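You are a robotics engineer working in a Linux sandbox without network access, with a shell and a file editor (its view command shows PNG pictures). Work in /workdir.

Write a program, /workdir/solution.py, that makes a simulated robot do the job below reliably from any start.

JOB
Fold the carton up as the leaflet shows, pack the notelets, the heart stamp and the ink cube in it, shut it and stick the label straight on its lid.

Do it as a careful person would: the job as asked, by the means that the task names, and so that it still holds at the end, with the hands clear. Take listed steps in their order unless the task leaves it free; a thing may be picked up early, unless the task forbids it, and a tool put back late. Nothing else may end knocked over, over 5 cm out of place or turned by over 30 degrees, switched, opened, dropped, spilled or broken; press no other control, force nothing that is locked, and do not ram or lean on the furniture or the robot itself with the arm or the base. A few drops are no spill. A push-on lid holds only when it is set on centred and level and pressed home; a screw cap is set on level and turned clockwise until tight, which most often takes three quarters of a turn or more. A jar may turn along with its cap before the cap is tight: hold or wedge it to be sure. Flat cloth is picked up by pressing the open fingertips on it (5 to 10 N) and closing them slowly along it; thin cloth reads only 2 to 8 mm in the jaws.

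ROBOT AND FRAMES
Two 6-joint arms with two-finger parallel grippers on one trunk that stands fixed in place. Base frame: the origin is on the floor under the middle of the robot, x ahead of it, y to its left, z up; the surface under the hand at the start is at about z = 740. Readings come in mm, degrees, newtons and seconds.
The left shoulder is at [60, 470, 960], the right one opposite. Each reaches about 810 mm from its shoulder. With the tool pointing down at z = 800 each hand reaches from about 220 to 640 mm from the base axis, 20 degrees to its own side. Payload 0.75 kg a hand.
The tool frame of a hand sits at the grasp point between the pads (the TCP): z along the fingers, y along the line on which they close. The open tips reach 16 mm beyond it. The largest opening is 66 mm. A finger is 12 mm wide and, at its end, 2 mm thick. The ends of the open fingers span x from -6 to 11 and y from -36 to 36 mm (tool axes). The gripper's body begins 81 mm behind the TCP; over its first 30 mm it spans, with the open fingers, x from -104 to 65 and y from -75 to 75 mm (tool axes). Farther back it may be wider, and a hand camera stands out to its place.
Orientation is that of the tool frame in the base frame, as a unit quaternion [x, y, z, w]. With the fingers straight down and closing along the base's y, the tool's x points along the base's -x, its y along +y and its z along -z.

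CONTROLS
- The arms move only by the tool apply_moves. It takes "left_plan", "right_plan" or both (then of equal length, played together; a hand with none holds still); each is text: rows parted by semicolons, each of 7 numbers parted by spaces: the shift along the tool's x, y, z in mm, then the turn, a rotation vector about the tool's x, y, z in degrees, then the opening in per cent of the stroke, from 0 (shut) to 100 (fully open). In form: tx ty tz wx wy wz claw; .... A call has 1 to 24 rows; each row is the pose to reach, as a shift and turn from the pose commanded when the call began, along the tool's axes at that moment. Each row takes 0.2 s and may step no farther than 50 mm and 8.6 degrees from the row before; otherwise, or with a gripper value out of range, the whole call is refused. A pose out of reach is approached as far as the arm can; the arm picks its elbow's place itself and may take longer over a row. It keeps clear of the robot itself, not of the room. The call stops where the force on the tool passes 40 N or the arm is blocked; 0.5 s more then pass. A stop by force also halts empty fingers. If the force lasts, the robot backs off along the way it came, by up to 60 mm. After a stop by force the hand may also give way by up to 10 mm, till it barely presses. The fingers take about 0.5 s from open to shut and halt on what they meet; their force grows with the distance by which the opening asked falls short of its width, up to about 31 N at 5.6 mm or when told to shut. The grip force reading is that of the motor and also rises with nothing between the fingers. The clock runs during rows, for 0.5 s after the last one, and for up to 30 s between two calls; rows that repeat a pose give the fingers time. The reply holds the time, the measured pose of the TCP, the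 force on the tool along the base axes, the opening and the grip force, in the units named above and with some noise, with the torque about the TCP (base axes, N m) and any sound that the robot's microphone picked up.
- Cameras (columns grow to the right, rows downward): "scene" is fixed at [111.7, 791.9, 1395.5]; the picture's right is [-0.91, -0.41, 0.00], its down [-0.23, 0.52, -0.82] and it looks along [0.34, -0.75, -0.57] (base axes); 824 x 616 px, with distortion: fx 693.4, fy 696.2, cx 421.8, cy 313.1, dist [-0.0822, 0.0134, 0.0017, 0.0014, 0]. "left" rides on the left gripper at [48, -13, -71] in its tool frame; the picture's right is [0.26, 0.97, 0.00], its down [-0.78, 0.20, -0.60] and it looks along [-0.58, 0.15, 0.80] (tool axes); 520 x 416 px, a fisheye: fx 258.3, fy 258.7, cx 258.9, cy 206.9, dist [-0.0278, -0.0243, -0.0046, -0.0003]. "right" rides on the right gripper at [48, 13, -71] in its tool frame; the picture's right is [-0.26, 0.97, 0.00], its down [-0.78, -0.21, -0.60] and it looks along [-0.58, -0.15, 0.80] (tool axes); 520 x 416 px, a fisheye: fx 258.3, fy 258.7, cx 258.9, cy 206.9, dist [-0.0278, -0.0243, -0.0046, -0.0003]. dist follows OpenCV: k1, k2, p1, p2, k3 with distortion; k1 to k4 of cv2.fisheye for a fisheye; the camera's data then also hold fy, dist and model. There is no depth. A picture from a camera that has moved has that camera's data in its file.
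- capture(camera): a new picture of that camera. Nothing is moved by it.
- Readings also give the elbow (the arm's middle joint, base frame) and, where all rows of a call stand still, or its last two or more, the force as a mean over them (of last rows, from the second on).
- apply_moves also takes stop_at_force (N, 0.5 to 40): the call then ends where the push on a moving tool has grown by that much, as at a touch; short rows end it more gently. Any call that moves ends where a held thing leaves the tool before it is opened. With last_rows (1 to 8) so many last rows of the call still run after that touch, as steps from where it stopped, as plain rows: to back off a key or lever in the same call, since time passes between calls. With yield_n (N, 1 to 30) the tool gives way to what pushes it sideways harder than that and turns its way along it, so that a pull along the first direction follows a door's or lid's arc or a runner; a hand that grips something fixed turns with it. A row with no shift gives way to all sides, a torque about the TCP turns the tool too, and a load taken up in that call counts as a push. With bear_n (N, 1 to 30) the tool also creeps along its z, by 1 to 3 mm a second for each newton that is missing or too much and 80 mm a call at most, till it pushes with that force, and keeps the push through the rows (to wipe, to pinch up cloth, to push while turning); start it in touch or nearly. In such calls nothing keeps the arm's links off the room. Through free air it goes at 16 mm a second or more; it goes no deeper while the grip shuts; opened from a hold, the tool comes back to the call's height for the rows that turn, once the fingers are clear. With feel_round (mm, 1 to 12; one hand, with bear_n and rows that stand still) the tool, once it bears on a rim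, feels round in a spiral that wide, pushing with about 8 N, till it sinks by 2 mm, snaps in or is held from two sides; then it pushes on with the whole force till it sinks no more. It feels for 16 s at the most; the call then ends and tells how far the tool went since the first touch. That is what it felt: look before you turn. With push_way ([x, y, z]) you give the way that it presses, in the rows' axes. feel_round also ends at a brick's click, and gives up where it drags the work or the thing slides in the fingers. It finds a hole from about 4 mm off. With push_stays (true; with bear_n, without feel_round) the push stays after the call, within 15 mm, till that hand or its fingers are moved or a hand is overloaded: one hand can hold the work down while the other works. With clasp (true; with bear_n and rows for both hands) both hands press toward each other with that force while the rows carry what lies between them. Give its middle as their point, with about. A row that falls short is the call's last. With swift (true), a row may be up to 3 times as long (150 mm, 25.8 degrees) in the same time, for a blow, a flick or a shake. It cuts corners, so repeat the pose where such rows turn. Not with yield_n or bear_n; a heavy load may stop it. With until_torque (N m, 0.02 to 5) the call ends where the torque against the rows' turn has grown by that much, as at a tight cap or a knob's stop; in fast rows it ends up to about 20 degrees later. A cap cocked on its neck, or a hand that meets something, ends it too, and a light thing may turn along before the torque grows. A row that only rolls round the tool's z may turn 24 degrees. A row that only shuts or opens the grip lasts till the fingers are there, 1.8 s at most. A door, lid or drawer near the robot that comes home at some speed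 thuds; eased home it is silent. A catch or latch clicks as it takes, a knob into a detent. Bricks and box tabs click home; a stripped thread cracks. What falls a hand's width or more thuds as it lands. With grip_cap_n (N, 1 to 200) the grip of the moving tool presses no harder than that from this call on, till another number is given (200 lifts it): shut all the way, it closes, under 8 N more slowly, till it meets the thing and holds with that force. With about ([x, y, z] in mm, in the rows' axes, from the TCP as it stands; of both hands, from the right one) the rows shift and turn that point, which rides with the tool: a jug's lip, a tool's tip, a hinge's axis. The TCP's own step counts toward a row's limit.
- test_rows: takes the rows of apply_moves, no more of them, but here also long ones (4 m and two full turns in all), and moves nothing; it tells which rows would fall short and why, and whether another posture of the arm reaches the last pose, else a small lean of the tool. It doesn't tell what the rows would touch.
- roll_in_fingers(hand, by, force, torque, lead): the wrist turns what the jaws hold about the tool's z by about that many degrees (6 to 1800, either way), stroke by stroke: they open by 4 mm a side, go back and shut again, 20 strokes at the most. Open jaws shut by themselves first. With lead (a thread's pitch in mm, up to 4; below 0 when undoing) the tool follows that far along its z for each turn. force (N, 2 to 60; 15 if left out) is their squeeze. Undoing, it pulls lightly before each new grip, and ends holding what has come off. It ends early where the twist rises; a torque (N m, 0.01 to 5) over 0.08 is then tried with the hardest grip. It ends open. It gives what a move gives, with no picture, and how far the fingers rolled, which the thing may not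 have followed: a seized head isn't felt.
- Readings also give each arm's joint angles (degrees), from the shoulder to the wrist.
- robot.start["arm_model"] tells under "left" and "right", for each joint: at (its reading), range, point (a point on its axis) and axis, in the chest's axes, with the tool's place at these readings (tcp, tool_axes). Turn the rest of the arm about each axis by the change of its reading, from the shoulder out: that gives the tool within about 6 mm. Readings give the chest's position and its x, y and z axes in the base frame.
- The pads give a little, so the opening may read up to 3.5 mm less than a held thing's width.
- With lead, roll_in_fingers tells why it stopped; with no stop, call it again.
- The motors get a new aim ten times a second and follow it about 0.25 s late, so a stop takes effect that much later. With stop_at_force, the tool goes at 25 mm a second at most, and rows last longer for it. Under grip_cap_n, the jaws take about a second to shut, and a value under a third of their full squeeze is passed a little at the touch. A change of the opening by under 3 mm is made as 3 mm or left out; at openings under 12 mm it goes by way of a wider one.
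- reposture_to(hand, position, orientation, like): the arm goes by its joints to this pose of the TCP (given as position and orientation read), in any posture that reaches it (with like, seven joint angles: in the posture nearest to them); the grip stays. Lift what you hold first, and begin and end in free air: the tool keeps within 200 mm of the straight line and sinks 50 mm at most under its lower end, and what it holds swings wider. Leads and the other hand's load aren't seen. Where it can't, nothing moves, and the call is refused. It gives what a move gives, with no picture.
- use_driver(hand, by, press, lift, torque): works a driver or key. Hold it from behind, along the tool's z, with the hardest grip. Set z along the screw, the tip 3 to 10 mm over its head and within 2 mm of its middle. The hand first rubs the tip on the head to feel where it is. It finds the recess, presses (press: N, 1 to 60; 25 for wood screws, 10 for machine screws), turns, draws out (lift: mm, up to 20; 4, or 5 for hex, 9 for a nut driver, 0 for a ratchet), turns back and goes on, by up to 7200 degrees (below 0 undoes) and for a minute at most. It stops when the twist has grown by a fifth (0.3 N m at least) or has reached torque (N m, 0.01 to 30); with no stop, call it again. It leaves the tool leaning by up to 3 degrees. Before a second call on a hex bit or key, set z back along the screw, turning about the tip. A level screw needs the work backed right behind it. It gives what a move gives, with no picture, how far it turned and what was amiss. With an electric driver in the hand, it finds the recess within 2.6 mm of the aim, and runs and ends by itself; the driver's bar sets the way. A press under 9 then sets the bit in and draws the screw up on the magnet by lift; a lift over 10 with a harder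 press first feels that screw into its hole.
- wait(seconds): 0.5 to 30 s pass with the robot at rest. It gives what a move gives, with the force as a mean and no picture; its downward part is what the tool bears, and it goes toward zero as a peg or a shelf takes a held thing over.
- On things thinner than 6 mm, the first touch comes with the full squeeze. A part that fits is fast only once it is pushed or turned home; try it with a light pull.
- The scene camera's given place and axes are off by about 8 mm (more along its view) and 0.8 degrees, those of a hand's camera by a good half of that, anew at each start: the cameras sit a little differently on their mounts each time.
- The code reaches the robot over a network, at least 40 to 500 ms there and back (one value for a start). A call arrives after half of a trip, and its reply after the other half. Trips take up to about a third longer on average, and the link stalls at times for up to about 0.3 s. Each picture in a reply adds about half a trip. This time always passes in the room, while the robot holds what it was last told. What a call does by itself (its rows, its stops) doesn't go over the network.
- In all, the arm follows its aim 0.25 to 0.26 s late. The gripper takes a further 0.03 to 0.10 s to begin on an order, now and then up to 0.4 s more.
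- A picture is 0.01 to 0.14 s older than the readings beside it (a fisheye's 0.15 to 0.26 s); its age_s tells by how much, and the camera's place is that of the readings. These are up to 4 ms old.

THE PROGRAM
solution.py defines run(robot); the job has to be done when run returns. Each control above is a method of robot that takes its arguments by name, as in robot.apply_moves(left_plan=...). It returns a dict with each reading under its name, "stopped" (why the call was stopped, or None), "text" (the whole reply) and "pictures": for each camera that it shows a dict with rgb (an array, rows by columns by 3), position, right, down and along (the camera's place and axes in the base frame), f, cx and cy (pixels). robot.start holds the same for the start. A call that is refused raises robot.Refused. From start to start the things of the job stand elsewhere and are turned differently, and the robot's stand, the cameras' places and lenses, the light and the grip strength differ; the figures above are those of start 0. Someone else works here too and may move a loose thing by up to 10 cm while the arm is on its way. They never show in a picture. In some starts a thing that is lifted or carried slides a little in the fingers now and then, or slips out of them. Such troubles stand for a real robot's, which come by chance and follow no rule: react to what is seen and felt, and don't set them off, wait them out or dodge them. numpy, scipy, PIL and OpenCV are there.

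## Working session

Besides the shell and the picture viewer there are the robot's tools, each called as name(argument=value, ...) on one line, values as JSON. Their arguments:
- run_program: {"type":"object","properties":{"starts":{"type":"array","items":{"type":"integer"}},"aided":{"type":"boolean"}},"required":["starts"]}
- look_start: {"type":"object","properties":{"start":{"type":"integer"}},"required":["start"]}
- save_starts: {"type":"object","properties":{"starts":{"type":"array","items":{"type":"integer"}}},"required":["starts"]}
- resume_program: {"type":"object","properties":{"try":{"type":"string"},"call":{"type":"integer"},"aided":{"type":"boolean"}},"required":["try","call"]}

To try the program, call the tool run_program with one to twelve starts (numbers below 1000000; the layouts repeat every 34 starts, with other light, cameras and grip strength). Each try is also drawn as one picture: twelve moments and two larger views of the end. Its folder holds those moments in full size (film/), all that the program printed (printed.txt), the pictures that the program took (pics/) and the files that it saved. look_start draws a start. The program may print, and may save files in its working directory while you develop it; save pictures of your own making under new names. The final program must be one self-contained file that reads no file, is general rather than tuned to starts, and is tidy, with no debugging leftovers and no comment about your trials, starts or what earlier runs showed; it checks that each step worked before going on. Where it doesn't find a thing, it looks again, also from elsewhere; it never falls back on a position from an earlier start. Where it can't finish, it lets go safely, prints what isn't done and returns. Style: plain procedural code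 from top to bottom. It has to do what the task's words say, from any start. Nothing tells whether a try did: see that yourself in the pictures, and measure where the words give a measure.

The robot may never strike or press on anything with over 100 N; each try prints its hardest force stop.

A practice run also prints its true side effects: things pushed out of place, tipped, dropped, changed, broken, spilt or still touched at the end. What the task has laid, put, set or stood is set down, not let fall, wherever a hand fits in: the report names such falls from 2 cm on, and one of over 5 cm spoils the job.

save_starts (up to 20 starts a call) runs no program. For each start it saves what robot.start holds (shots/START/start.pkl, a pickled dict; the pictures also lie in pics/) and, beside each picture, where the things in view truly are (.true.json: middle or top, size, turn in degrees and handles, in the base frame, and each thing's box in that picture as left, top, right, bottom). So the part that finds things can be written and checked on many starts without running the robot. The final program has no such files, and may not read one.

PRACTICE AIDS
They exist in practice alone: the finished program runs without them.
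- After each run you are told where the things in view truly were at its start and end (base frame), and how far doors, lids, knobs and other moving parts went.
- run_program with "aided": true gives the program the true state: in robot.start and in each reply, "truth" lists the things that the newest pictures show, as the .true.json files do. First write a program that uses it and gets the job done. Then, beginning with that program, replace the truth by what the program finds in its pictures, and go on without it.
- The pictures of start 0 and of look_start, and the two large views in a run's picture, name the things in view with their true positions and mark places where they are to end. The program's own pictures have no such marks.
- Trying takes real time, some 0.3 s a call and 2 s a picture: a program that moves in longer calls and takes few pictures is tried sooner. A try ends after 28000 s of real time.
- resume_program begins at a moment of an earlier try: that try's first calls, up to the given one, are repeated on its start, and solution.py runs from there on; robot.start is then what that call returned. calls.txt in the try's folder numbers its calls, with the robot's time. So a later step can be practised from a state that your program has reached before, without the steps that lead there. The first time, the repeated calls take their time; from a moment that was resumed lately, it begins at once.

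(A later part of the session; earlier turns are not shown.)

```bash
cd /workdir/f; sed -n 1,330p g.py
```

```text
# ---------------------------------------------------------------- bending panels

def chain(name):
    """The hinges from the base out to a panel."""
    return [] if name == 'base' else chain(PANELS[name][0]) + [name]


def angles_of(name):
    return tuple(S['angles'][hinge] for hinge in chain(name))


def clamped(grip, mark, width=0):
    """The pose that clamps a panel. A grip is (hand, panel, u, v on the blank); a mark is the hinges' angles and the hand's slant."""
    h, name, u, v = grip
    s = SIDE[h]
    R, t = fold(dict(zip(chain(name), mark)))[name]
    tool = R @ axes(-rot('z', s * mark[-1]) @ np.r_[PANELS[name][2], 0], [0, 0, s])
    return at(*(R @ [s * u, v, 0] + t), tool, width / 0.66, TIP - [0, s * max(width, CARD) / 2, 0])


def bend_path(grip, marks):
    start = opened(clamped(grip, marks[0]), 36)
    return [back(start, 50), start] + sweep(clamped, grip, marks, 30)


def clamp(grip, mark, width, force):
    """Come in over a panel's free edge and shut the fingers on it."""
    h, pose = grip[0], opened(clamped(grip, mark), width)
    travel(h, back(pose, 50))
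    go(h, pose, step=18, rest=0)
    go(h, opened(pose, 0), rest=3, grip_cap_n=force)


def close_under(grip, mark):
    """Shut the fingers on a panel while the one under it stays where it is."""
    follow({grip[0]: [clamped(grip, mark, width) for width in (32, 24, 16, 8, 0)]}, rest=3, grip_cap_n=14)


def let_go(grip, mark, width, distance=50):
    h, pose = grip[0], opened(clamped(grip, mark), width)
    S['angles'].update(zip(chain(grip[1]), mark))
    go(h, pose, rest=2, grip_cap_n=200)
    go(h, back(pose, distance), rest=0)


def overbend(grip, marks, seconds, **options):
    """Swing a clamped panel through the marks, give the crease time at the farthest, and let it go at the last."""
    farthest = np.argmax([max(mark[:-1]) for mark in marks])
    follow({grip[0]: sweep(clamped, grip, marks[:farthest + 1], 7)}, rest=0, **options)
    wait(seconds)
    follow({grip[0]: sweep(clamped, grip, marks[farthest:], 8)})
    let_go(grip, marks[-1], 20)


def pinch_path(h, edge, v, roll):
    s = SIDE[h]
    return [finger_at(s * (edge + 5), v, 0, tilt(0, 0, -90), [s, 0, 0], 66), finger_at(s * (edge - 57), v, 0, tilt(-s * roll, 0, -90), [-s, 0, 0], 66)]


def pinch(h, edge, v, roll):
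    """Catch a flat flap's edge with the outer fingertip and bend the flap up by rolling the hand about the inner one."""
    s, R = SIDE[h], tilt(SIDE[h] * S['lean'][h], 0, -90)
    start, inward = finger_at(s * (edge + 5), v, 0, R, [s, 0, 0], 66), [-s, 0, 0]
    travel(h, back(start, 0, 70))
    go(h, back(start, 0, 7), step=30, rest=0)
    go(h, start, step=3.6, push={h: ([0, 0, -9], TIP)}, rest=0)
    press(h, [0, 0, -18], pad(R, inward, 24), (0.75, 1))
    before = local(h)[0]
    send({h: [opened(S['command'][h], 42)] * 5}, grip_cap_n=11)
    width, S['joints'][h], slide = opening(h) + 1, read_joints(h), s * (local(h)[0] - before)
    # The lean shares the push between the fingers: the one that bears too little slides over the card.
    if slide > 1.5 or width < 50:
        S['lean'][h] = np.clip(S['lean'][h] + (0.7 if slide < -4 else -0.5), -1, 4)
    pivot, R = pad(R, inward, width), frame(S['place'])[1].T @ now(h)[1]
    spot, rolled, caught = local(h, pivot), R, False
    if width > 50:
        path = [at(*spot, rot('y', -s * roll * t) @ R, 42 / 0.66, pad(R, inward, width - 3 * t * t)) for t in np.arange(1, 6) / 5]
        follow({h: path}, push={h: ([0, 0, -18], pivot)}, rest=0)
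        rolled, caught = rot('y', -s * roll) @ R, opening(h) > 46
        if caught:
            wait(3)
        follow({h: path[-1:]}, push={h: ([0, 0, -5], pivot)})
    ends = [(4, rolled, min(100, (opening(h) + 3) / 0.66)), (8, rolled, 100), (50, rolled, 100), (80, R, 100)]
    go(h, *[at(*(spot + [0, 0, z]), tool, grip, pivot) for z, tool, grip in ends], turn=7, rest=0, grip_cap_n=200)
    return caught


def lift_edge(h, names, edge, v, roll):
    """Pinch a flat flap until its edge stands high enough for a finger to get under it."""
    caught = False
    for _ in range(5):
        if sum(S['angles'][name] for name in names) > (6 if caught else 14):
            return
        caught = pinch(h, edge, v, roll)
        S['angles'][names[-1]] += 16 * caught
        observe(h, None)
    raise Failed('the edge of the %s does not come up' % names[-1])


# ---------------------------------------------------------------- the front and back walls

WALLS = {'front': (93, -71, [(0, 55, -10), (60, 42, -35), (90, 10, -62), (124, -5, -62), (82, 0, -75)]),
         'back': (99, 71, [(0, 55, 20), (50, 45, 42), (85, 15, 60), (104, 0, 60), (62, 0, 56)])}


def wall_plan(h, wall):
    """The grip on a wall's ear, the marks that raise the wall by it, and the way of the finger that scoops the ear up."""
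    u, v, marks = WALLS[wall]
    grip = (h, '%s %s ear' % (h, wall), u, v)
    end = clamped(grip, marks[0], 40)
    R = frame(S['place'])[1].T @ end[1]
    return grip, marks, [finger_at(SIDE[h] * u, v * 72 / 71, z, R, [0, 0, -1], 40) for u, z in ((125, 60), (122, 4.5), (106, 4))] + [end]


def wall_paths(h, wall):
    grip, marks, scoop = wall_plan(h, wall)
    return [pinch_path(h, 114.5, grip[3] * 66 / 71, 32), scoop + sweep(clamped, grip, marks, 30) + [back(clamped(grip, marks[-1], 20), 50)]]


def raise_wall(wall):
    h = prepare(HANDS, lambda h: wall_paths(h, wall), on_flap)
    ear = '%s %s ear' % (h, wall)
    S['unsure'] = {wall: (0, 90), ear: (-10, 45)}
    for _ in range(3):
        observe(h)
        if S['angles'][wall] > 40:
            return
        lift_edge(h, [ear], 114.5, WALLS[wall][1] * 66 / 71, 32)
        grip, marks, scoop = wall_plan(h, wall)
        travel(h, scoop[0])
        go(h, scoop[1], step=25, rest=0)
        go(h, *scoop[2:], step=6, rest=0)
        close_under(grip, marks[0])
        follow({h: sweep(clamped, grip, marks[:3], 6)}, rest=0)
        overbend(grip, marks[2:], 5, grip_cap_n=200)
        S['angles'].update({wall: marks[-1][0] - 8, ear: 8})
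    raise Failed('the %s wall does not stay up' % wall)


def back_plan(h, goal=157):
    marks = [angles_of('lid'), (90, 0), (125, -35), (goal, 90 - goal), (102, -34), (92, -35)]
    return (h, 'lid', 48, 142), [mark + (-48,) for mark in marks]


def set_back_wall():
    """Press the back wall far over by the lid, so that it springs back to upright."""
    h = prepare(HANDS, lambda h: [bend_path(*back_plan(h))], on_flap)
    S['unsure'] = {'back': (30, 110), 'lid': (-50, 20), 'left back ear': (-45, 20), 'right back ear': (-45, 20)}
    for goal in (157, 161, 165):
        observe(h)
        if S['angles']['back'] > 82:
            return
        grip, marks = back_plan(h, goal)
        clamp(grip, marks[0], 46, 200)
        follow({h: sweep(clamped, grip, marks[:2], 6)}, rest=0)
        press(h, [0, 0, -6])
        top, force, M = local(h)[2], 12, frame(S['place'])[1]
        follow({h: sweep(clamped, grip, marks[1:3], 8)}, rest=0, push={h: (M @ [0, -4, -8], TIP)})
        follow({h: sweep(clamped, grip, marks[2:4], 8)}, push={h: (M @ [0, -2, -force], TIP)})
        for _ in range(3):
            angle = 180 - np.degrees(np.arcsin(np.clip(1 - (top - local(h)[2]) / 50, 0, 1)))
            force += np.clip(0.9 * (goal - angle), -5, 6)
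            follow({h: [aim(h) + (0,)] * 4}, push={h: ([0, 0, -force], TIP)})
        follow({h: sweep(clamped, grip, marks[3:5], 9)})
        let_go(grip, marks[5], 46, 70)
        S['angles'].update({'back': 89, 'left back ear': -33, 'right back ear': -33})
    raise Failed('the back wall does not stay upright')


def on_front(h, mark):
    """The shut fingertips on the outer face of the front wall, at the wall's angle."""
    R, t = fold({'front': mark[0]})['front']
    return at(*(R @ [SIDE[h] * 30, -84, -1.5] + t), tilt(SIDE[h] * 15, -14, own(h)), 0)


def set_front_wall():
    """Press the front wall far over with a fingertip, so that it springs back to upright."""
    h = prepare(HANDS, lambda h: [sweep(on_front, h, [[20], [153]], 30)], on_flap)
    S['unsure'] = {'front': (40, 110), 'left front ear': (-30, 20), 'right front ear': (-30, 20)}
    for goal in (153, 157, 161):
        observe(h)
        start, M = S['angles']['front'] - 24, frame(S['place'])[1]
        if S['angles']['front'] > 82:
            return
        travel(h, back(on_front(h, [start]), 0, 60))
        go(h, on_front(h, [start]), step=20, rest=0)
        follow({h: sweep(on_front, h, [[start], [125]], 9)}, push={h: (M @ [0, 1.5, 0], TIP)}, rest=0)
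        way, force = M @ unit([0, 0.45, -1.9]), 9
        follow({h: sweep(on_front, h, [[125], [goal]], 7.5)}, push={h: (force * way, TIP)})
        for _ in range(2):
            _, v, z = local(h)
            force += np.clip(0.9 * (goal - 1 - np.degrees(np.arctan2(z - CARD / 2, -46 - v))), -5, 6)
            follow({h: [aim(h) + (0,)] * 4}, push={h: (force * way, TIP)})
        follow({h: sweep(on_front, h, [[goal], [68]], 11)}, rest=0)
        go(h, back(aim(h), 0, 30), rest=0)
        S['angles'].update({'front': 89, 'left front ear': -15, 'right front ear': -15})
    raise Failed('the front wall does not stay upright')


# ---------------------------------------------------------------- the ears, the wings and the tuck flap

def flap_plan(h, name):
    """The grip on a flap and the marks that bend it far enough to stay folded."""
    *parents, angle = start = angles_of(name)
    if name == 'tuck':
        wall = parents[0]
        return (h, name, 28, 208), [mark + (-22,) for mark in (start, (wall, -35, max(angle, 55)), (wall, -75, 115), (wall, -48, 66))]
    if name.endswith('wing'):
        first = start + (np.interp(parents[1], [-40, 0], [45, 70]),)
        return (h, name, 97, 152), [first] + [(parents[0], 0, a, 73) for a in (max(angle, 30), 148, 90)]
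    if 'back' in name:
        return (h, name, 101, 69), [start + (np.interp(angle, [-30, 45], [56, 73]),), (90, max(angle, 45), 73), (90, 150, 81), (90, 92, 78)]
    # The hand leans away from the lid while its motor swings past it.
    first = start + (np.interp(angle, [20, 70], [-83, -95]),)
    return (h, name, 99, -69), [first, (90, max(angle, 75), -95), (90, 110, -95), (90, 150, -85), (90, 110, -95), (90, 92, -95)]


def fold_flap(name):
    hands, ear, wing = HANDS if name == 'tuck' else name.split()[:1], name.endswith('ear'), name.endswith('wing')
    h = prepare(hands, lambda h: [bend_path(*flap_plan(h, name))], on_flap if ear else on_side)
    S['unsure'] = {name: (-45, 110)} if ear else {'lid': (-55, 15), name: (-15, 100)}
    for _ in range(3):
        observe(h, parked, along_wing if wing else None)
        if S['angles'][name] > (48 if name == 'tuck' else 70):
            return
        grip, marks = flap_plan(h, name)
        clamp(grip, marks[0], 30 if ear else 38, 14)
        overbend(grip, marks, 4)
        S['angles'].update({name: 62, 'lid': -37} if name == 'tuck' else {name: 85})
    raise Failed('the %s does not stay folded' % name)


# ---------------------------------------------------------------- the side walls

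def side_plan(h):
    """The grip on a side flap, the marks that raise it, and the way of the finger that curls its end up."""
    s, grip = SIDE[h], (h, h + ' inner', 156, 0)
    marks = [(8, 11, 48, 0), (45, 8, 22, 0), (93, 3, 4, 0), (41, 3, 6, 0)]
    way = [(192, 60, 8), (192, 12, 8), (189, 2, 9), (177, 2, 9), (166, 20, 12), (151, 36, 16), (143, 39, 19)]
    return grip, marks, [finger_at(s * u, 0, z, tilt(s * lean, 0, -90), [s, 0, 0], 40) for u, z, lean in way] + [clamped(grip, marks[0], 40)]


def side_paths(h):
    grip, marks, curl = side_plan(h)
    return [pinch_path(h, 181, 6, 28), curl + sweep(clamped, grip, marks, 30) + [back(clamped(grip, marks[-1], 20), 50)]]


def raise_side(h):
    prepare([h], side_paths, on_base)
    S['unsure'] = {h + ' outer': (0, 70), h + ' inner': (0, 45)}
    for _ in range(3):
        observe(h, front_view)
        if S['angles'][h + ' outer'] > 28:
            return
        lift_edge(h, chain(h + ' inner'), 181, 6, 28)
        grip, marks, curl = side_plan(h)
        travel(h, curl[0])
        go(h, curl[1], step=25, rest=0)
        go(h, *curl[2:], step=6, rest=0)
        close_under(grip, marks[0])
        overbend(grip, marks, 3)
    raise Failed('the %s side does not stay up' % h)


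def on_inner(h, mark, off=0):
    """The inner fingertip on the outer face of an inner wall. A mark is the side's two angles, the lean, the opening and how far out it touches."""
    s, (outer, inner, lean, width, out) = SIDE[h], mark
    R, t = fold({h + ' outer': outer, h + ' top': inner / 2, h + ' inner': inner / 2})[h + ' inner']
    tool = tilt(s * lean, -8, -90)
    return at(*(R @ [s * (130.6 + out), 0, -off] + t), tool, width / 0.66, pad(tool, [-s, 0, 0], width + np.interp(outer + inner, [150, 190], [4, 0])))


def roll_marks(h):
    outer, top, inner = angles_of(h + ' inner')
    inner += top
    marks = [(88, 40, 25, 38, 26), (90, 90, 22, 39, 29), (90, 113, 18, 36, 33), (90, 145, 12, 27, 32), (90, 160, 6, 19, 30)]
    if inner < 35:
        return [(outer, inner, 32, 38, 26)] + marks
    return [(outer, inner, 26, 44, 28), (90, max(inner, 90), 20, 38, 31)] + [mark for mark in marks[2:] if mark[1] > inner + 10]


def roll_path(h):
    marks = roll_marks(h)
    start = on_inner(h, marks[0], 16)
    return [back(start, 15, 40), start] + sweep(on_inner, h, marks, 11)


def latch(h):
    """Squeeze a rolled side wall flat while easing it up, then press it down until its tabs click."""
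    s, R, z = SIDE[h], tilt(0, -8, -90), 21
    go(h, at(s * 69.5, 0, z, R, 15 / 0.66), step=4)
    for width in (11.8, 8.6, 5.2):
        for _ in range(4):
            z += 2
            follow({h: [at(s * (76.6 - max(width, 6) / 2), 0, z - d, R, width / 0.66) for d in (2, 1, 0)]}, push={h: ([0, 0, 5], TIP)})
            if opening(h) < max(width + 1.5, 6.2):
                break
    pose, S['joints'][h] = opened(now(h), 2.9), read_joints(h)
    follow({h: [pose]}, rest=3)
    for depth in (3, 6, 9, 12, 15):
        follow({h: [back(pose, 0, d - depth) for d in (1.5, 0)]}, push={h: ([0, 0, -14], TIP)})
        if S['clicked']:
            break
    press(h, [0, 0, 0])


def roll_side(h):
    prepare([h], lambda h: [roll_path(h)], on_base)
    S['unsure'] = {h + ' outer': (20, 95), h + ' inner': (-40, 100)}
    for _ in range(3):
        observe(h, front_view)
        if min(angles_of(h + ' top')) > 80:
            S['angles'].update(dict.fromkeys(chain(h + ' inner'), 90))
            return
        path = roll_path(h)
        travel(h, path[0])
        go(h, path[1], step=15, rest=0)
        follow({h: path[2:]}, rest=0)
        S['clicked'] = False
        for _ in range(3):
            if not S['clicked']:
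                latch(h)
        send({h: [opened(S['command'][h], 40)] * 3})
        go(h, back(now(h), 55), rest=0)
        S['angles'].update(zip(chain(h + ' inner'), (90, 90, 90) if S['clicked'] else (60, 50, 50)))
    raise Failed('the %s inner wall does not click home' % h)
```

```bash
cd /workdir/f; sed -n 330,760p g.py
```

```text
# ---------------------------------------------------------------- packing

SLOTS = {'left': (-26, 4), 'back': (26, 20.5), 'front': (26, -18.5)}
PADS = TIP - [0, 0, 7]


def view_thing(h, name):
    """Find a thing anew and look at it from close by."""
    if name not in S['things']:
        search(name)
    x, y, z = S['things'][name][0]
    for lean in (0, 15, 30):
        pose = over(x - 25, y, z - TABLE + 85, tilt(0, -lean, -90))
        if is_free(h, pose):
            travel(h, pose)
            spot_again(h, name)
            return
    raise Failed('the %s is out of reach' % name)


def slot_of(name):
    """The notelets lie on the left; of the two cubes, the first goes to the back."""
    if name == 'notelets':
        return SLOTS['left']
    first = [other for other in S['packed'] if other not in (name, 'notelets')]
    return SLOTS['front' if first else 'back']


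def put_pose(name, style):
    return at(*slot_of(name), CARD + 12, tilt(0, -style[0], style[1]), (SIZE[name][0] + 8) / 0.66, PADS)


def put_path(name, style):
    return [back(put_pose(name, style), 62), put_pose(name, style)]


def take_pose(name, style):
    """A style is the hand's lean and its camera's side in the carton, and how the thing is turned there."""
    centre, R, half = S['things'][name]
    R = R @ rot('z', style[2]) @ tilt(0, -style[0], style[1])
    return centre + [0, 0, 12 - half[2]] - R @ PADS, R, 100


def grasp_cost(h, name, style):
    take, put = take_pose(name, style), put_pose(name, style)
    balls, inside = hand_at(h, take), hand_at(h, put)
    others = np.min([box_gap(balls[:, :3], *thing) for key, thing in S['things'].items() if key not in (name, 'board')], 0)
    walls = carton_points()
    walls = cKDTree(walls[walls[:, 2] > TABLE + 3])
    q, spare = postures(h, np.array([take[0], back(take, 0, 50)[0]]), np.array([take[1]] * 2))
    ease = min(spare.min() - 1.5, q[:, 4].min() - 8, (np.minimum(others, walls.query(balls[:, :3])[0]) - balls[:, 3]).min() - 2,
               (walls.query(inside[:, :3])[0] - inside[:, 3]).min())
    return price(ease) + style[0] / 20 + abs(q[0] - postures(h, *put[:2])[0]).max() / 100


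def take(h, name):
    view_thing(h, name)
    turns = (0, 180) if name == 'notelets' else (0, 90, 180, 270)
    costs = {style: grasp_cost(h, name, style) for style in product(range(0, 36, 5), (-90, 90), turns)}
    style = arrange(costs, lambda style: [(h, put_path(name, style))], costs.get)
    travel(h, back(take_pose(name, style), 0, 45))
    if spot_again(h, name) > 12:
        raise Failed('the %s has been moved' % name)
    style = min([style[:2] + (turn,) for turn in turns], key=lambda style: np.linalg.norm(take_pose(name, style)[1] - aim(h)[1]))
    pose = take_pose(name, style)
    go(h, back(pose, 0, 25), pose, step=15)
    settle(h, 1.5, 2)
    go(h, opened(pose, 0), rest=4, grip_cap_n=20)
    if not -5 < opening(h) - SIZE[name][0] < 3:
        raise Failed('the %s is not well between the fingers' % name)
    S['load'][h] = name, style, pose
    del S['things'][name]
    go(h, back(pose, 0, 40)[:2], step=15, rest=0)


def still_held(h, name):
    if opening(h) < SIZE[name][0] - 8 or S['reply'][h + '_grip_force'] < 5:
        del S['load'][h]
        raise Failed('the %s has slipped out of the fingers' % name)


def pack(name, h='right'):
    release()
    visit(OTHER[h], parked(OTHER[h]))
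    if h not in S['load']:
        take(h, name)
    still_held(h, name)
    style, size = S['load'][h][1], SIZE[name]
    carry(h, lambda: put_path(name, style))
    still_held(h, name)
    pose = put_pose(name, style)
    go(h, back(pose, 62)[:2])
    settle(h, 1, 3)
    pose = (pose[0] - slid(h, name, style),) + pose[1:]
    go(h, back(pose, 50)[:2], pose[:2], step=12)
    still_held(h, name)
    go(h, pose, rest=2, grip_cap_n=200)
    del S['load'][h]
    go(h, back(pose, 65), step=15, rest=0)
    middle = at(*slot_of(name), 0, np.eye(3), point=np.zeros(3))[0][:2]
    spot, likeness = find_top(look(h), 'packed ' + name, TABLE + CARD + size[2], middle - 45, middle + 45)
    if likeness < ALIKE[name] or np.linalg.norm(spot[:2] - middle) > 15:
        raise Failed('the %s does not lie in its place in the carton' % name)
    S['packed'].append(name)


def slid(h, name, style):
    """How far the thing in the fingers sits to the side of where it was gripped."""
    p, R = now(h)
    top = p + R @ PADS + [0, 0, SIZE[name][2] - 12]
    spot, likeness = find_top(look(h), name, top[2], top[:2] - 40, top[:2] + 40)
    shift = np.r_[spot[:2] - top[:2], 0]
    return shift - R[:, 1] * (shift @ R[:, 1]) if likeness > 0.65 and np.linalg.norm(shift) < 16 else np.zeros(3)


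def pack_cube():
    """Go on with the cube that is under way, or else begin with the one that is farther off."""
    cubes = [name for name in ('heart stamp', 'ink cube') if name not in S['packed']]
    shoulder = S['model']['right']['point'][1]
    pack(max(cubes, key=lambda name: np.linalg.norm(S['things'][name][0] - shoulder) if name in S['things'] else np.inf))


# ---------------------------------------------------------------- shutting the lid

RAISED = 15    # the lid's angle while its tuck flap is folded under
TUCKED = 128   # far enough for the tuck flap to pass the front wall, with spring left in it to hold the lid


def lid_way(angle):
    return np.array([np.sin(np.radians(angle)), -np.cos(np.radians(angle))])


def fork(h, mark):
    """The rear fingertip on the lid's outer face, near its end. A mark is the lid's angle, the lean and the opening."""
    lid, lean, width = mark
    v, z = np.array([46, 51.75]) - 89.5 * lid_way(lid) + 27 * lid_way(max(lid, lean)) + 0.8 * lid_way(max(lid, lean) + 90)
    return finger_at(SIDE[h] * 15, v, z, rot('x', lean) @ tilt(SIDE[h] * 12, 0, own(h)), [0, 1, 0], width)


def vee(h, mark):
    """One fingertip on the lid and one on the tuck flap, each at a fixed distance from their crease. A mark is the two angles."""
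    lid, tuck = mark
    d = 27 * lid_way(lid) + 0.8 * lid_way(lid + 90) - 26 * lid_way(lid + tuck - 180) - 0.8 * lid_way(lid + tuck - 270)
    return fork(h, (lid, np.degrees(np.arctan2(d[1], d[0])), np.linalg.norm(d)))


def width_for(h, tuck):
    """The opening that gives the tuck flap this angle, with the fingertips where they have come to lie on the card."""
    R = frame(S['place'])[1].T @ now(h)[1]
    rear, front = [local(h, pad(R, [0, way, 0], opening(h) - 1.6))[1:] - [46, 51.75] for way in (1, -1)]
    a, b = 89.5 - np.linalg.norm(rear), np.linalg.norm(front - 89.5 * unit(rear))
    return np.sqrt(a * a + b * b + 2 * a * b * np.cos(np.radians(tuck))) + 1.6


def raised_lid():
    """The angle at which to fold the tuck flap under: a lid that is part way down already stays there."""
    return np.clip(S['angles']['lid'], RAISED, 55)


def shut_paths(h):
    """The way to the lid, on to the tuck flap, the fold that takes it under, the way down into the carton, off the flap, and the last push."""
    lid, raised = min(S['angles']['lid'], -14), raised_lid()
    if raised == RAISED:
        p, R, grip = fork(h, (lid, 2, 66))
        start = (p + frame(S['place'])[1] @ [0, 9, 0], R, grip)
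        above, upright = back(start, 0, 65), sweep(fork, h, [(lid, 2, 66), (-12, 0, 66), (RAISED, -14, 66), (RAISED, -41, 66)], 6.5)
    else:
        start = opened(vee(h, (raised, 56)), 66)
        above, upright = back(start, 50), []
    return [[above, start], upright + [vee(h, (raised, 56))] * 2,
            sweep(vee, h, [(raised, 56), (raised, 110)], 7), sweep(vee, h, [(raised, TUCKED), (72, TUCKED)], 4.5),
            sweep(fork, h, [(72, 45, 26), (73, 20, 34), (74, 0, 44), (74, 0, 58)], 7), sweep(fork, h, [(74, 0, 58), (91, 0, 58)], 3.2)]


def fold_under(h, path):
    """Squeeze the tuck flap toward the lid while pushing down, so that the two do not slip out of the fingers."""
    pinched = vee(h, (raised_lid(), TUCKED))
    for force in (3, 6, 9):
        bear = {h: ([0, 0, -force], TIP)}
        follow({h: path}, push=bear)
        for _ in range(3):
            if 18 < width_for(h, TUCKED - 4) < opening(h):
                follow({h: [opened(pinched, min(width_for(h, TUCKED), opening(h) - 3) - 0.5)]}, push=bear, rest=2)
        if opening(h) < width_for(h, TUCKED - 8):
            follow({h: [pinched[:2] + (S['grip'][h],)]}, push={h: ([0, 0, -2], TIP)})
            return
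        follow({h: [opened(path[0], 60)] * 3})
    raise Failed('the tuck flap slips out of the fingers')


def shut_lid():
    """Fold the tuck flap under between the fingers, lead it in behind the front wall and press the lid down."""
    if S['angles']['lid'] < 80:
        S['unsure'] = {'lid': (-55, raised_lid() + 10)}
        if raised_lid() == RAISED:
            h = prepare(HANDS, lambda h: [sum(shut_paths(h), [])[::2]], on_side)
        else:
            h = arrange(HANDS, lambda h: [(h, sum(shut_paths(h), [])[::2])])
        observe(h)
        S['unsure'] = {'lid': (-55, 92)}
        behind, upright, under, down, out, home = shut_paths(h)
        travel(h, behind[0])
        go(h, behind[1], step=18, rest=0)
        follow({h: upright}, rest=0)
        if np.linalg.norm(now(h)[0] - aim(h)[0]) > 14:
            raise Failed('the lid does not come up between the fingers')
        fold_under(h, under)
        S['angles'].update(lid=raised_lid(), tuck=TUCKED)
        release()
        bear = {h: ([0, 0, -3], TIP)}
        follow({h: [pose[:2] + (S['grip'][h],) for pose in down]}, push=bear, rest=0)
        follow({h: out}, push=bear, rest=0)
        follow({h: home}, push={h: ([0, 0, -6], TIP)}, rest=2)
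        wait(6)
        S['angles'].update(lid=90, tuck=90)
        press(h, [0, 0, 2])
        follow({h: [back(now(h), 0, z) + (S['grip'][h],) for z in (5, 12, 30, 60)]}, rest=0)
        observe(h)
    if S['angles']['lid'] < 80:
        raise Failed('the lid does not stay shut')
    S['angles'].update(lid=90, tuck=90)


# ---------------------------------------------------------------- the label

LID_TOP, LABEL_SPOT, HANGS = 50.5, (20, 0), 58   # the label stands out of the fingers by HANGS
LABEL_STYLES = list(product((55, 62), (0, -12, 12, -24, 24, -32), (180, 0)))


def jaw(site, mark):
    """The lower fingertip at a mark (along the label, up, opening). A site is an origin, the label's axes and a style: slope, slant, camera side."""
    (origin, M, (slope, slant, side)), (along, up, width) = site, mark
    R = M @ rot('x', 90 - slope) @ rot('y', -slant) @ tilt(0, 0, side)
    return origin + M @ [0, along, up] - R @ pad(R, -M[:, 1], width), R, width / 0.66


def feeder_site(style):
    centre, M, _ = S['things']['label']
    return centre - 35 * M[:, 1], M, style


def lid_site(style, aside=0):
    origin, M = frame(S['place'])
    return origin + M @ [LABEL_SPOT[0] + aside, LABEL_SPOT[1] + 35, LID_TOP], M, style


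def lay_pose(site, mark):
    """The label's far end at the site while the fingers sink; a mark is the slope of the label's chord and the length that stands out."""
    chord = mark[1] * (1 - np.radians(min(site[2][0] - mark[0], 42)) ** 2 / 10)
    return jaw(site, (-chord * np.cos(np.radians(mark[0])), chord * np.sin(np.radians(mark[0])), 0))


def free_pose(site, hangs, up, width):
    """The upper finger presses the label's near end on, so that the lower one can open away from its glue."""
    along = 25 - 0.945 * hangs - width * np.sin(np.radians(98))
    return jaw(site[:2] + ((98,) + site[2][1:],), (along, up - width * np.cos(np.radians(98)), width))


def lay_path(style):
    site = lid_site(style)
    return [back(lay_pose(site, (style[0], HANGS)), 0, 40), lay_pose(site, (7, HANGS)), free_pose(site, HANGS, 0, 24), free_pose(site, HANGS, 30, 44)]


def peel_cost(h, style):
    path = [jaw(feeder_site(style), mark) for mark in [(-8, 35, 30), (-6, -7, 30), (10, 3, 0), (32, 80, 0)]]
    balls = np.vstack([hand_at(h, pose) for pose in path])
    gaps = np.min([box_gap(balls[:, :3], *thing) for key, thing in S['things'].items() if key not in ('label', 'feeder')], 0) - balls[:, 3]
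    ease = min(joint_ease([(h, path)], S['place'][None])[0], gaps.min() - 4)
    return price(ease) + abs(style[1]) / 12 + (style[0] - 55) / 7


def peel_label(h):
    """Take the label by the end that hangs over the feeder's edge and peel it off."""
    view_thing(h, 'label')
    costs = {style: peel_cost(h, style) for style in LABEL_STYLES}
    style = arrange(costs, lambda style: [(h, lay_path(style))], costs.get)
    travel(h, jaw(feeder_site(style), (-8, 35, 30)))
    if spot_again(h, 'label') > 12:
        raise Failed('the label has been moved')
    site = feeder_site(style)
    go(h, jaw(site, (-8, 20, 30)), jaw(site, (-6, -7, 30)), step=15)
    settle(h, 0.8, 3)
    go(h, jaw(site, (4.5, -7, 30)), jaw(site, (10, 3, 30)), step=4)
    follow({h: sweep(jaw, site, [(10, 3, 30), (14, 8, 0)], 4.5)}, rest=3, grip_cap_n=200)
    go(h, *[jaw(site, mark) for mark in [(17, 20, 0), (27, 42, 0), (35, 65, 0), (30, 90, 0)]], step=6)
    del S['things']['label']
    S['load'][h] = 'label', style, jaw(site, (10, 3, 0))


def label_in_hand(h, style):
    """Show the held label to the other hand; returns the style that lays it straight, the fingers' place across it and its free length."""
    travel(h, jaw((np.array([350, 50, TABLE + 175]), rot('z', 180), (60, style[1] / 2, style[2])), (0, 0, 0)))
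    visit(OTHER[h], over(350, -60, 130, tilt(22, 0, 0)))
    p, R = now(h)
    M = R @ (rot('y', -style[1]) @ tilt(0, 0, style[2])).T @ rot('x', -90)
    pic = look(OTHER[h])
    pic['pose'] = M.T @ (pic['pose'][0] - p - R @ TIP), M.T @ pic['pose'][1]
    spot, likeness = find_top(pic, 'peeled label', 0, (-55, -30), (55, 80))
    turn = (spot[3] + 180) % 360 - 180
    if likeness < 0.52 or abs(turn) > 30:
        return None
    aside, along, _ = -rot('z', -turn) @ spot[:3]
    if abs(turn) < 2 and abs(35 - along - HANGS) < 7:
        return style, aside - np.clip(aside, -2, 2), HANGS
    return (style[0], style[1] + turn, style[2]), aside, 35 - along


def stick_label(h='left'):
    watcher = OTHER[h]
    if h not in S['load']:
        peel_label(h)
    stand_aside(watcher)
    held = label_in_hand(h, S['load'][h][1])
    if held is None and any(spot_thing(look(k), 'label') for k in HANDS):
        del S['load'][h]
        raise Failed('the label has stayed on the feeder')
    style, aside, hangs = held or (S['load'][h][1], 0, HANGS)
    carry(h, lambda: lay_path(style))
    stand_aside(watcher)
    site = lid_site(style, aside)
    first = lay_pose(site, (style[0], hangs))
    go(h, back(first, 0, 28), back(first, 0, 13), step=8)
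    settle(h, 1.2, 2)
    del S['load'][h]
    go(h, back(first, 0, 4), step=3, rest=0)
    follow({h: sweep(lay_pose, site, [(style[0] + 4, hangs), (7, hangs)], 3.5)})
    follow({h: [jaw(site, (-0.945 * hangs, 6.5, width)) for width in (5, 12, 18, 24)]})
    go(h, free_pose(site, hangs, 3, 24), rest=0, turn=5)
    pushing = {h: ([0, 0, -8], pad(aim(h)[1], site[1][:, 1], 24))}
    follow({h: [free_pose(site, hangs, 0, width) for width in (24, 24, 24, 24, 28, 32, 36, 40, 44)]}, push=pushing, rest=2)
    go(h, free_pose(site, hangs, 8, 44), step=4, rest=0)
    go(h, free_pose(site, hangs, 40, 44), step=10, rest=0)


def on_label(v, up, width, side):
    return at(LABEL_SPOT[0], LABEL_SPOT[1] + v, LID_TOP - 1.6 + 0.04 * v + up, tilt(0, -8, side), width / 0.66)


def smooth_path(side):
    """The two ends of the label, and a view of it."""
    return [on_label(28, 0, 38, side), on_label(-28, 0, 38, side), on_label(28 * np.sign(side), 70, 66, side)]


def smooth_label():
    """Press the label on all over and check how it lies."""
    h, side = arrange(list(product(HANDS, (-90, 90))), lambda way: [(way[0], smooth_path(way[1]))])
    observe(OTHER[h])
    travel(h, on_label(28, 30, 13, side))
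    for width, v in product((13, 38), (28, 14, 0, -14, -28)):
        go(h, back(aim(h), 0, 10), back(aim(h), 0, 11), on_label(v, 11, width, side), on_label(v, 2, width, side), step=15, rest=0)
        follow({h: [on_label(v, 0, width, side)] * 3}, push={h: ([0, 0, -6], TIP)}, rest=0)
    go(h, on_label(-28, 8, 38, side), on_label(-28, 40, 66, side), smooth_path(side)[-1], rest=0)
    origin = frame(S['place'])[0]
    spot, likeness = find_top(look(h), 'peeled label', TABLE + LID_TOP, origin[:2] - 110, origin[:2] + 110)
    observe(h)
    if likeness < 0.62:
        raise Failed('the label is not seen on the lid')
    turn = (spot[3] - S['place'][2] + 180) % 360 - 180
    if abs(turn) > 5:
        print('The label sits %.0f degrees askew.' % abs(turn))


# ---------------------------------------------------------------- the job

def back_off():
    """Open the hands that carry nothing and draw both clear of the carton."""
    for h in HANDS:
        if h not in S['holds'] and now(h)[0][2] < TABLE + 210:
            press(h, [0, 0, 0])
            pose = now(h) + (S['grip'][h] if h in S['load'] else min(100, opening(h) / 0.66 + 30),)
            follow({h: [pose] * 3})
            for away in (back(pose, 35, 15), back(pose, 0, 40)):
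                if posture(h, *away[:2]) is not None:
                    go(h, away, step=12, rest=0)
                    break
    release()


def insist(step, *arguments):
    """Do a step; after a mishap, back off, look again and begin it anew."""
    for attempt in range(5):
        try:
            if attempt:
                back_off()
                if step is not survey:
                    observe('right' if 'left' in S['load'] else 'left')
            step(*arguments)
            S.update(unsure={}, shunned=[])
            return
        except (Failed, S['robot'].Refused) as trouble:
            print('Trouble:', trouble)
            if attempt:
                S['shunned'].append(S['place'])
    raise Failed('five attempts have failed')


def withdraw():
    """Put back what a hand still carries and take both hands clear."""
    for h, (_, _, pose) in list(S['load'].items()):
        travel(h, back(pose, 0, 45))
        go(h, pose[:2], step=12)
        del S['load'][h]
        go(h, opened(pose, 66), back(opened(pose, 66), 0, 60), rest=2)
    back_off()
    for h in HANDS:
        visit(h, view_pose(h, ASIDE))


def run(robot):
    begin(robot)
    steps = [('finding the things', survey)]
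    steps += [('raising the %s wall' % wall, raise_wall, wall) for wall in ('back', 'front')]
    steps += [('setting the back wall upright', set_back_wall), ('setting the front wall upright', set_front_wall)]
    steps += [('folding in the %s %s ear' % key, fold_flap, '%s %s ear' % key) for key in product(HANDS, ('front', 'back'))]
    steps += [('raising the %s side' % h, raise_side, h) for h in ('right', 'left')]
    steps += [('rolling in the %s side' % h, roll_side, h) for h in ('left', 'right')]
    steps += [('folding the ' + name, fold_flap, name) for name in ('right wing', 'left wing', 'tuck')]
    steps += [('packing the notelets', pack, 'notelets'), ('packing the first cube', pack_cube), ('packing the second cube', pack_cube)]
    steps += [('shutting the lid', shut_lid), ('sticking the label on', stick_label), ('pressing the label down', smooth_label)]
    try:
        while steps:
            insist(*steps[0][1:])
            del steps[0]
    except Failed:
        print('Not done:', '; '.join(step[0] for step in steps))
    try:
        withdraw()
    except (Failed, robot.Refused) as trouble:
        print('The hands could not be taken clear:', trouble)
```

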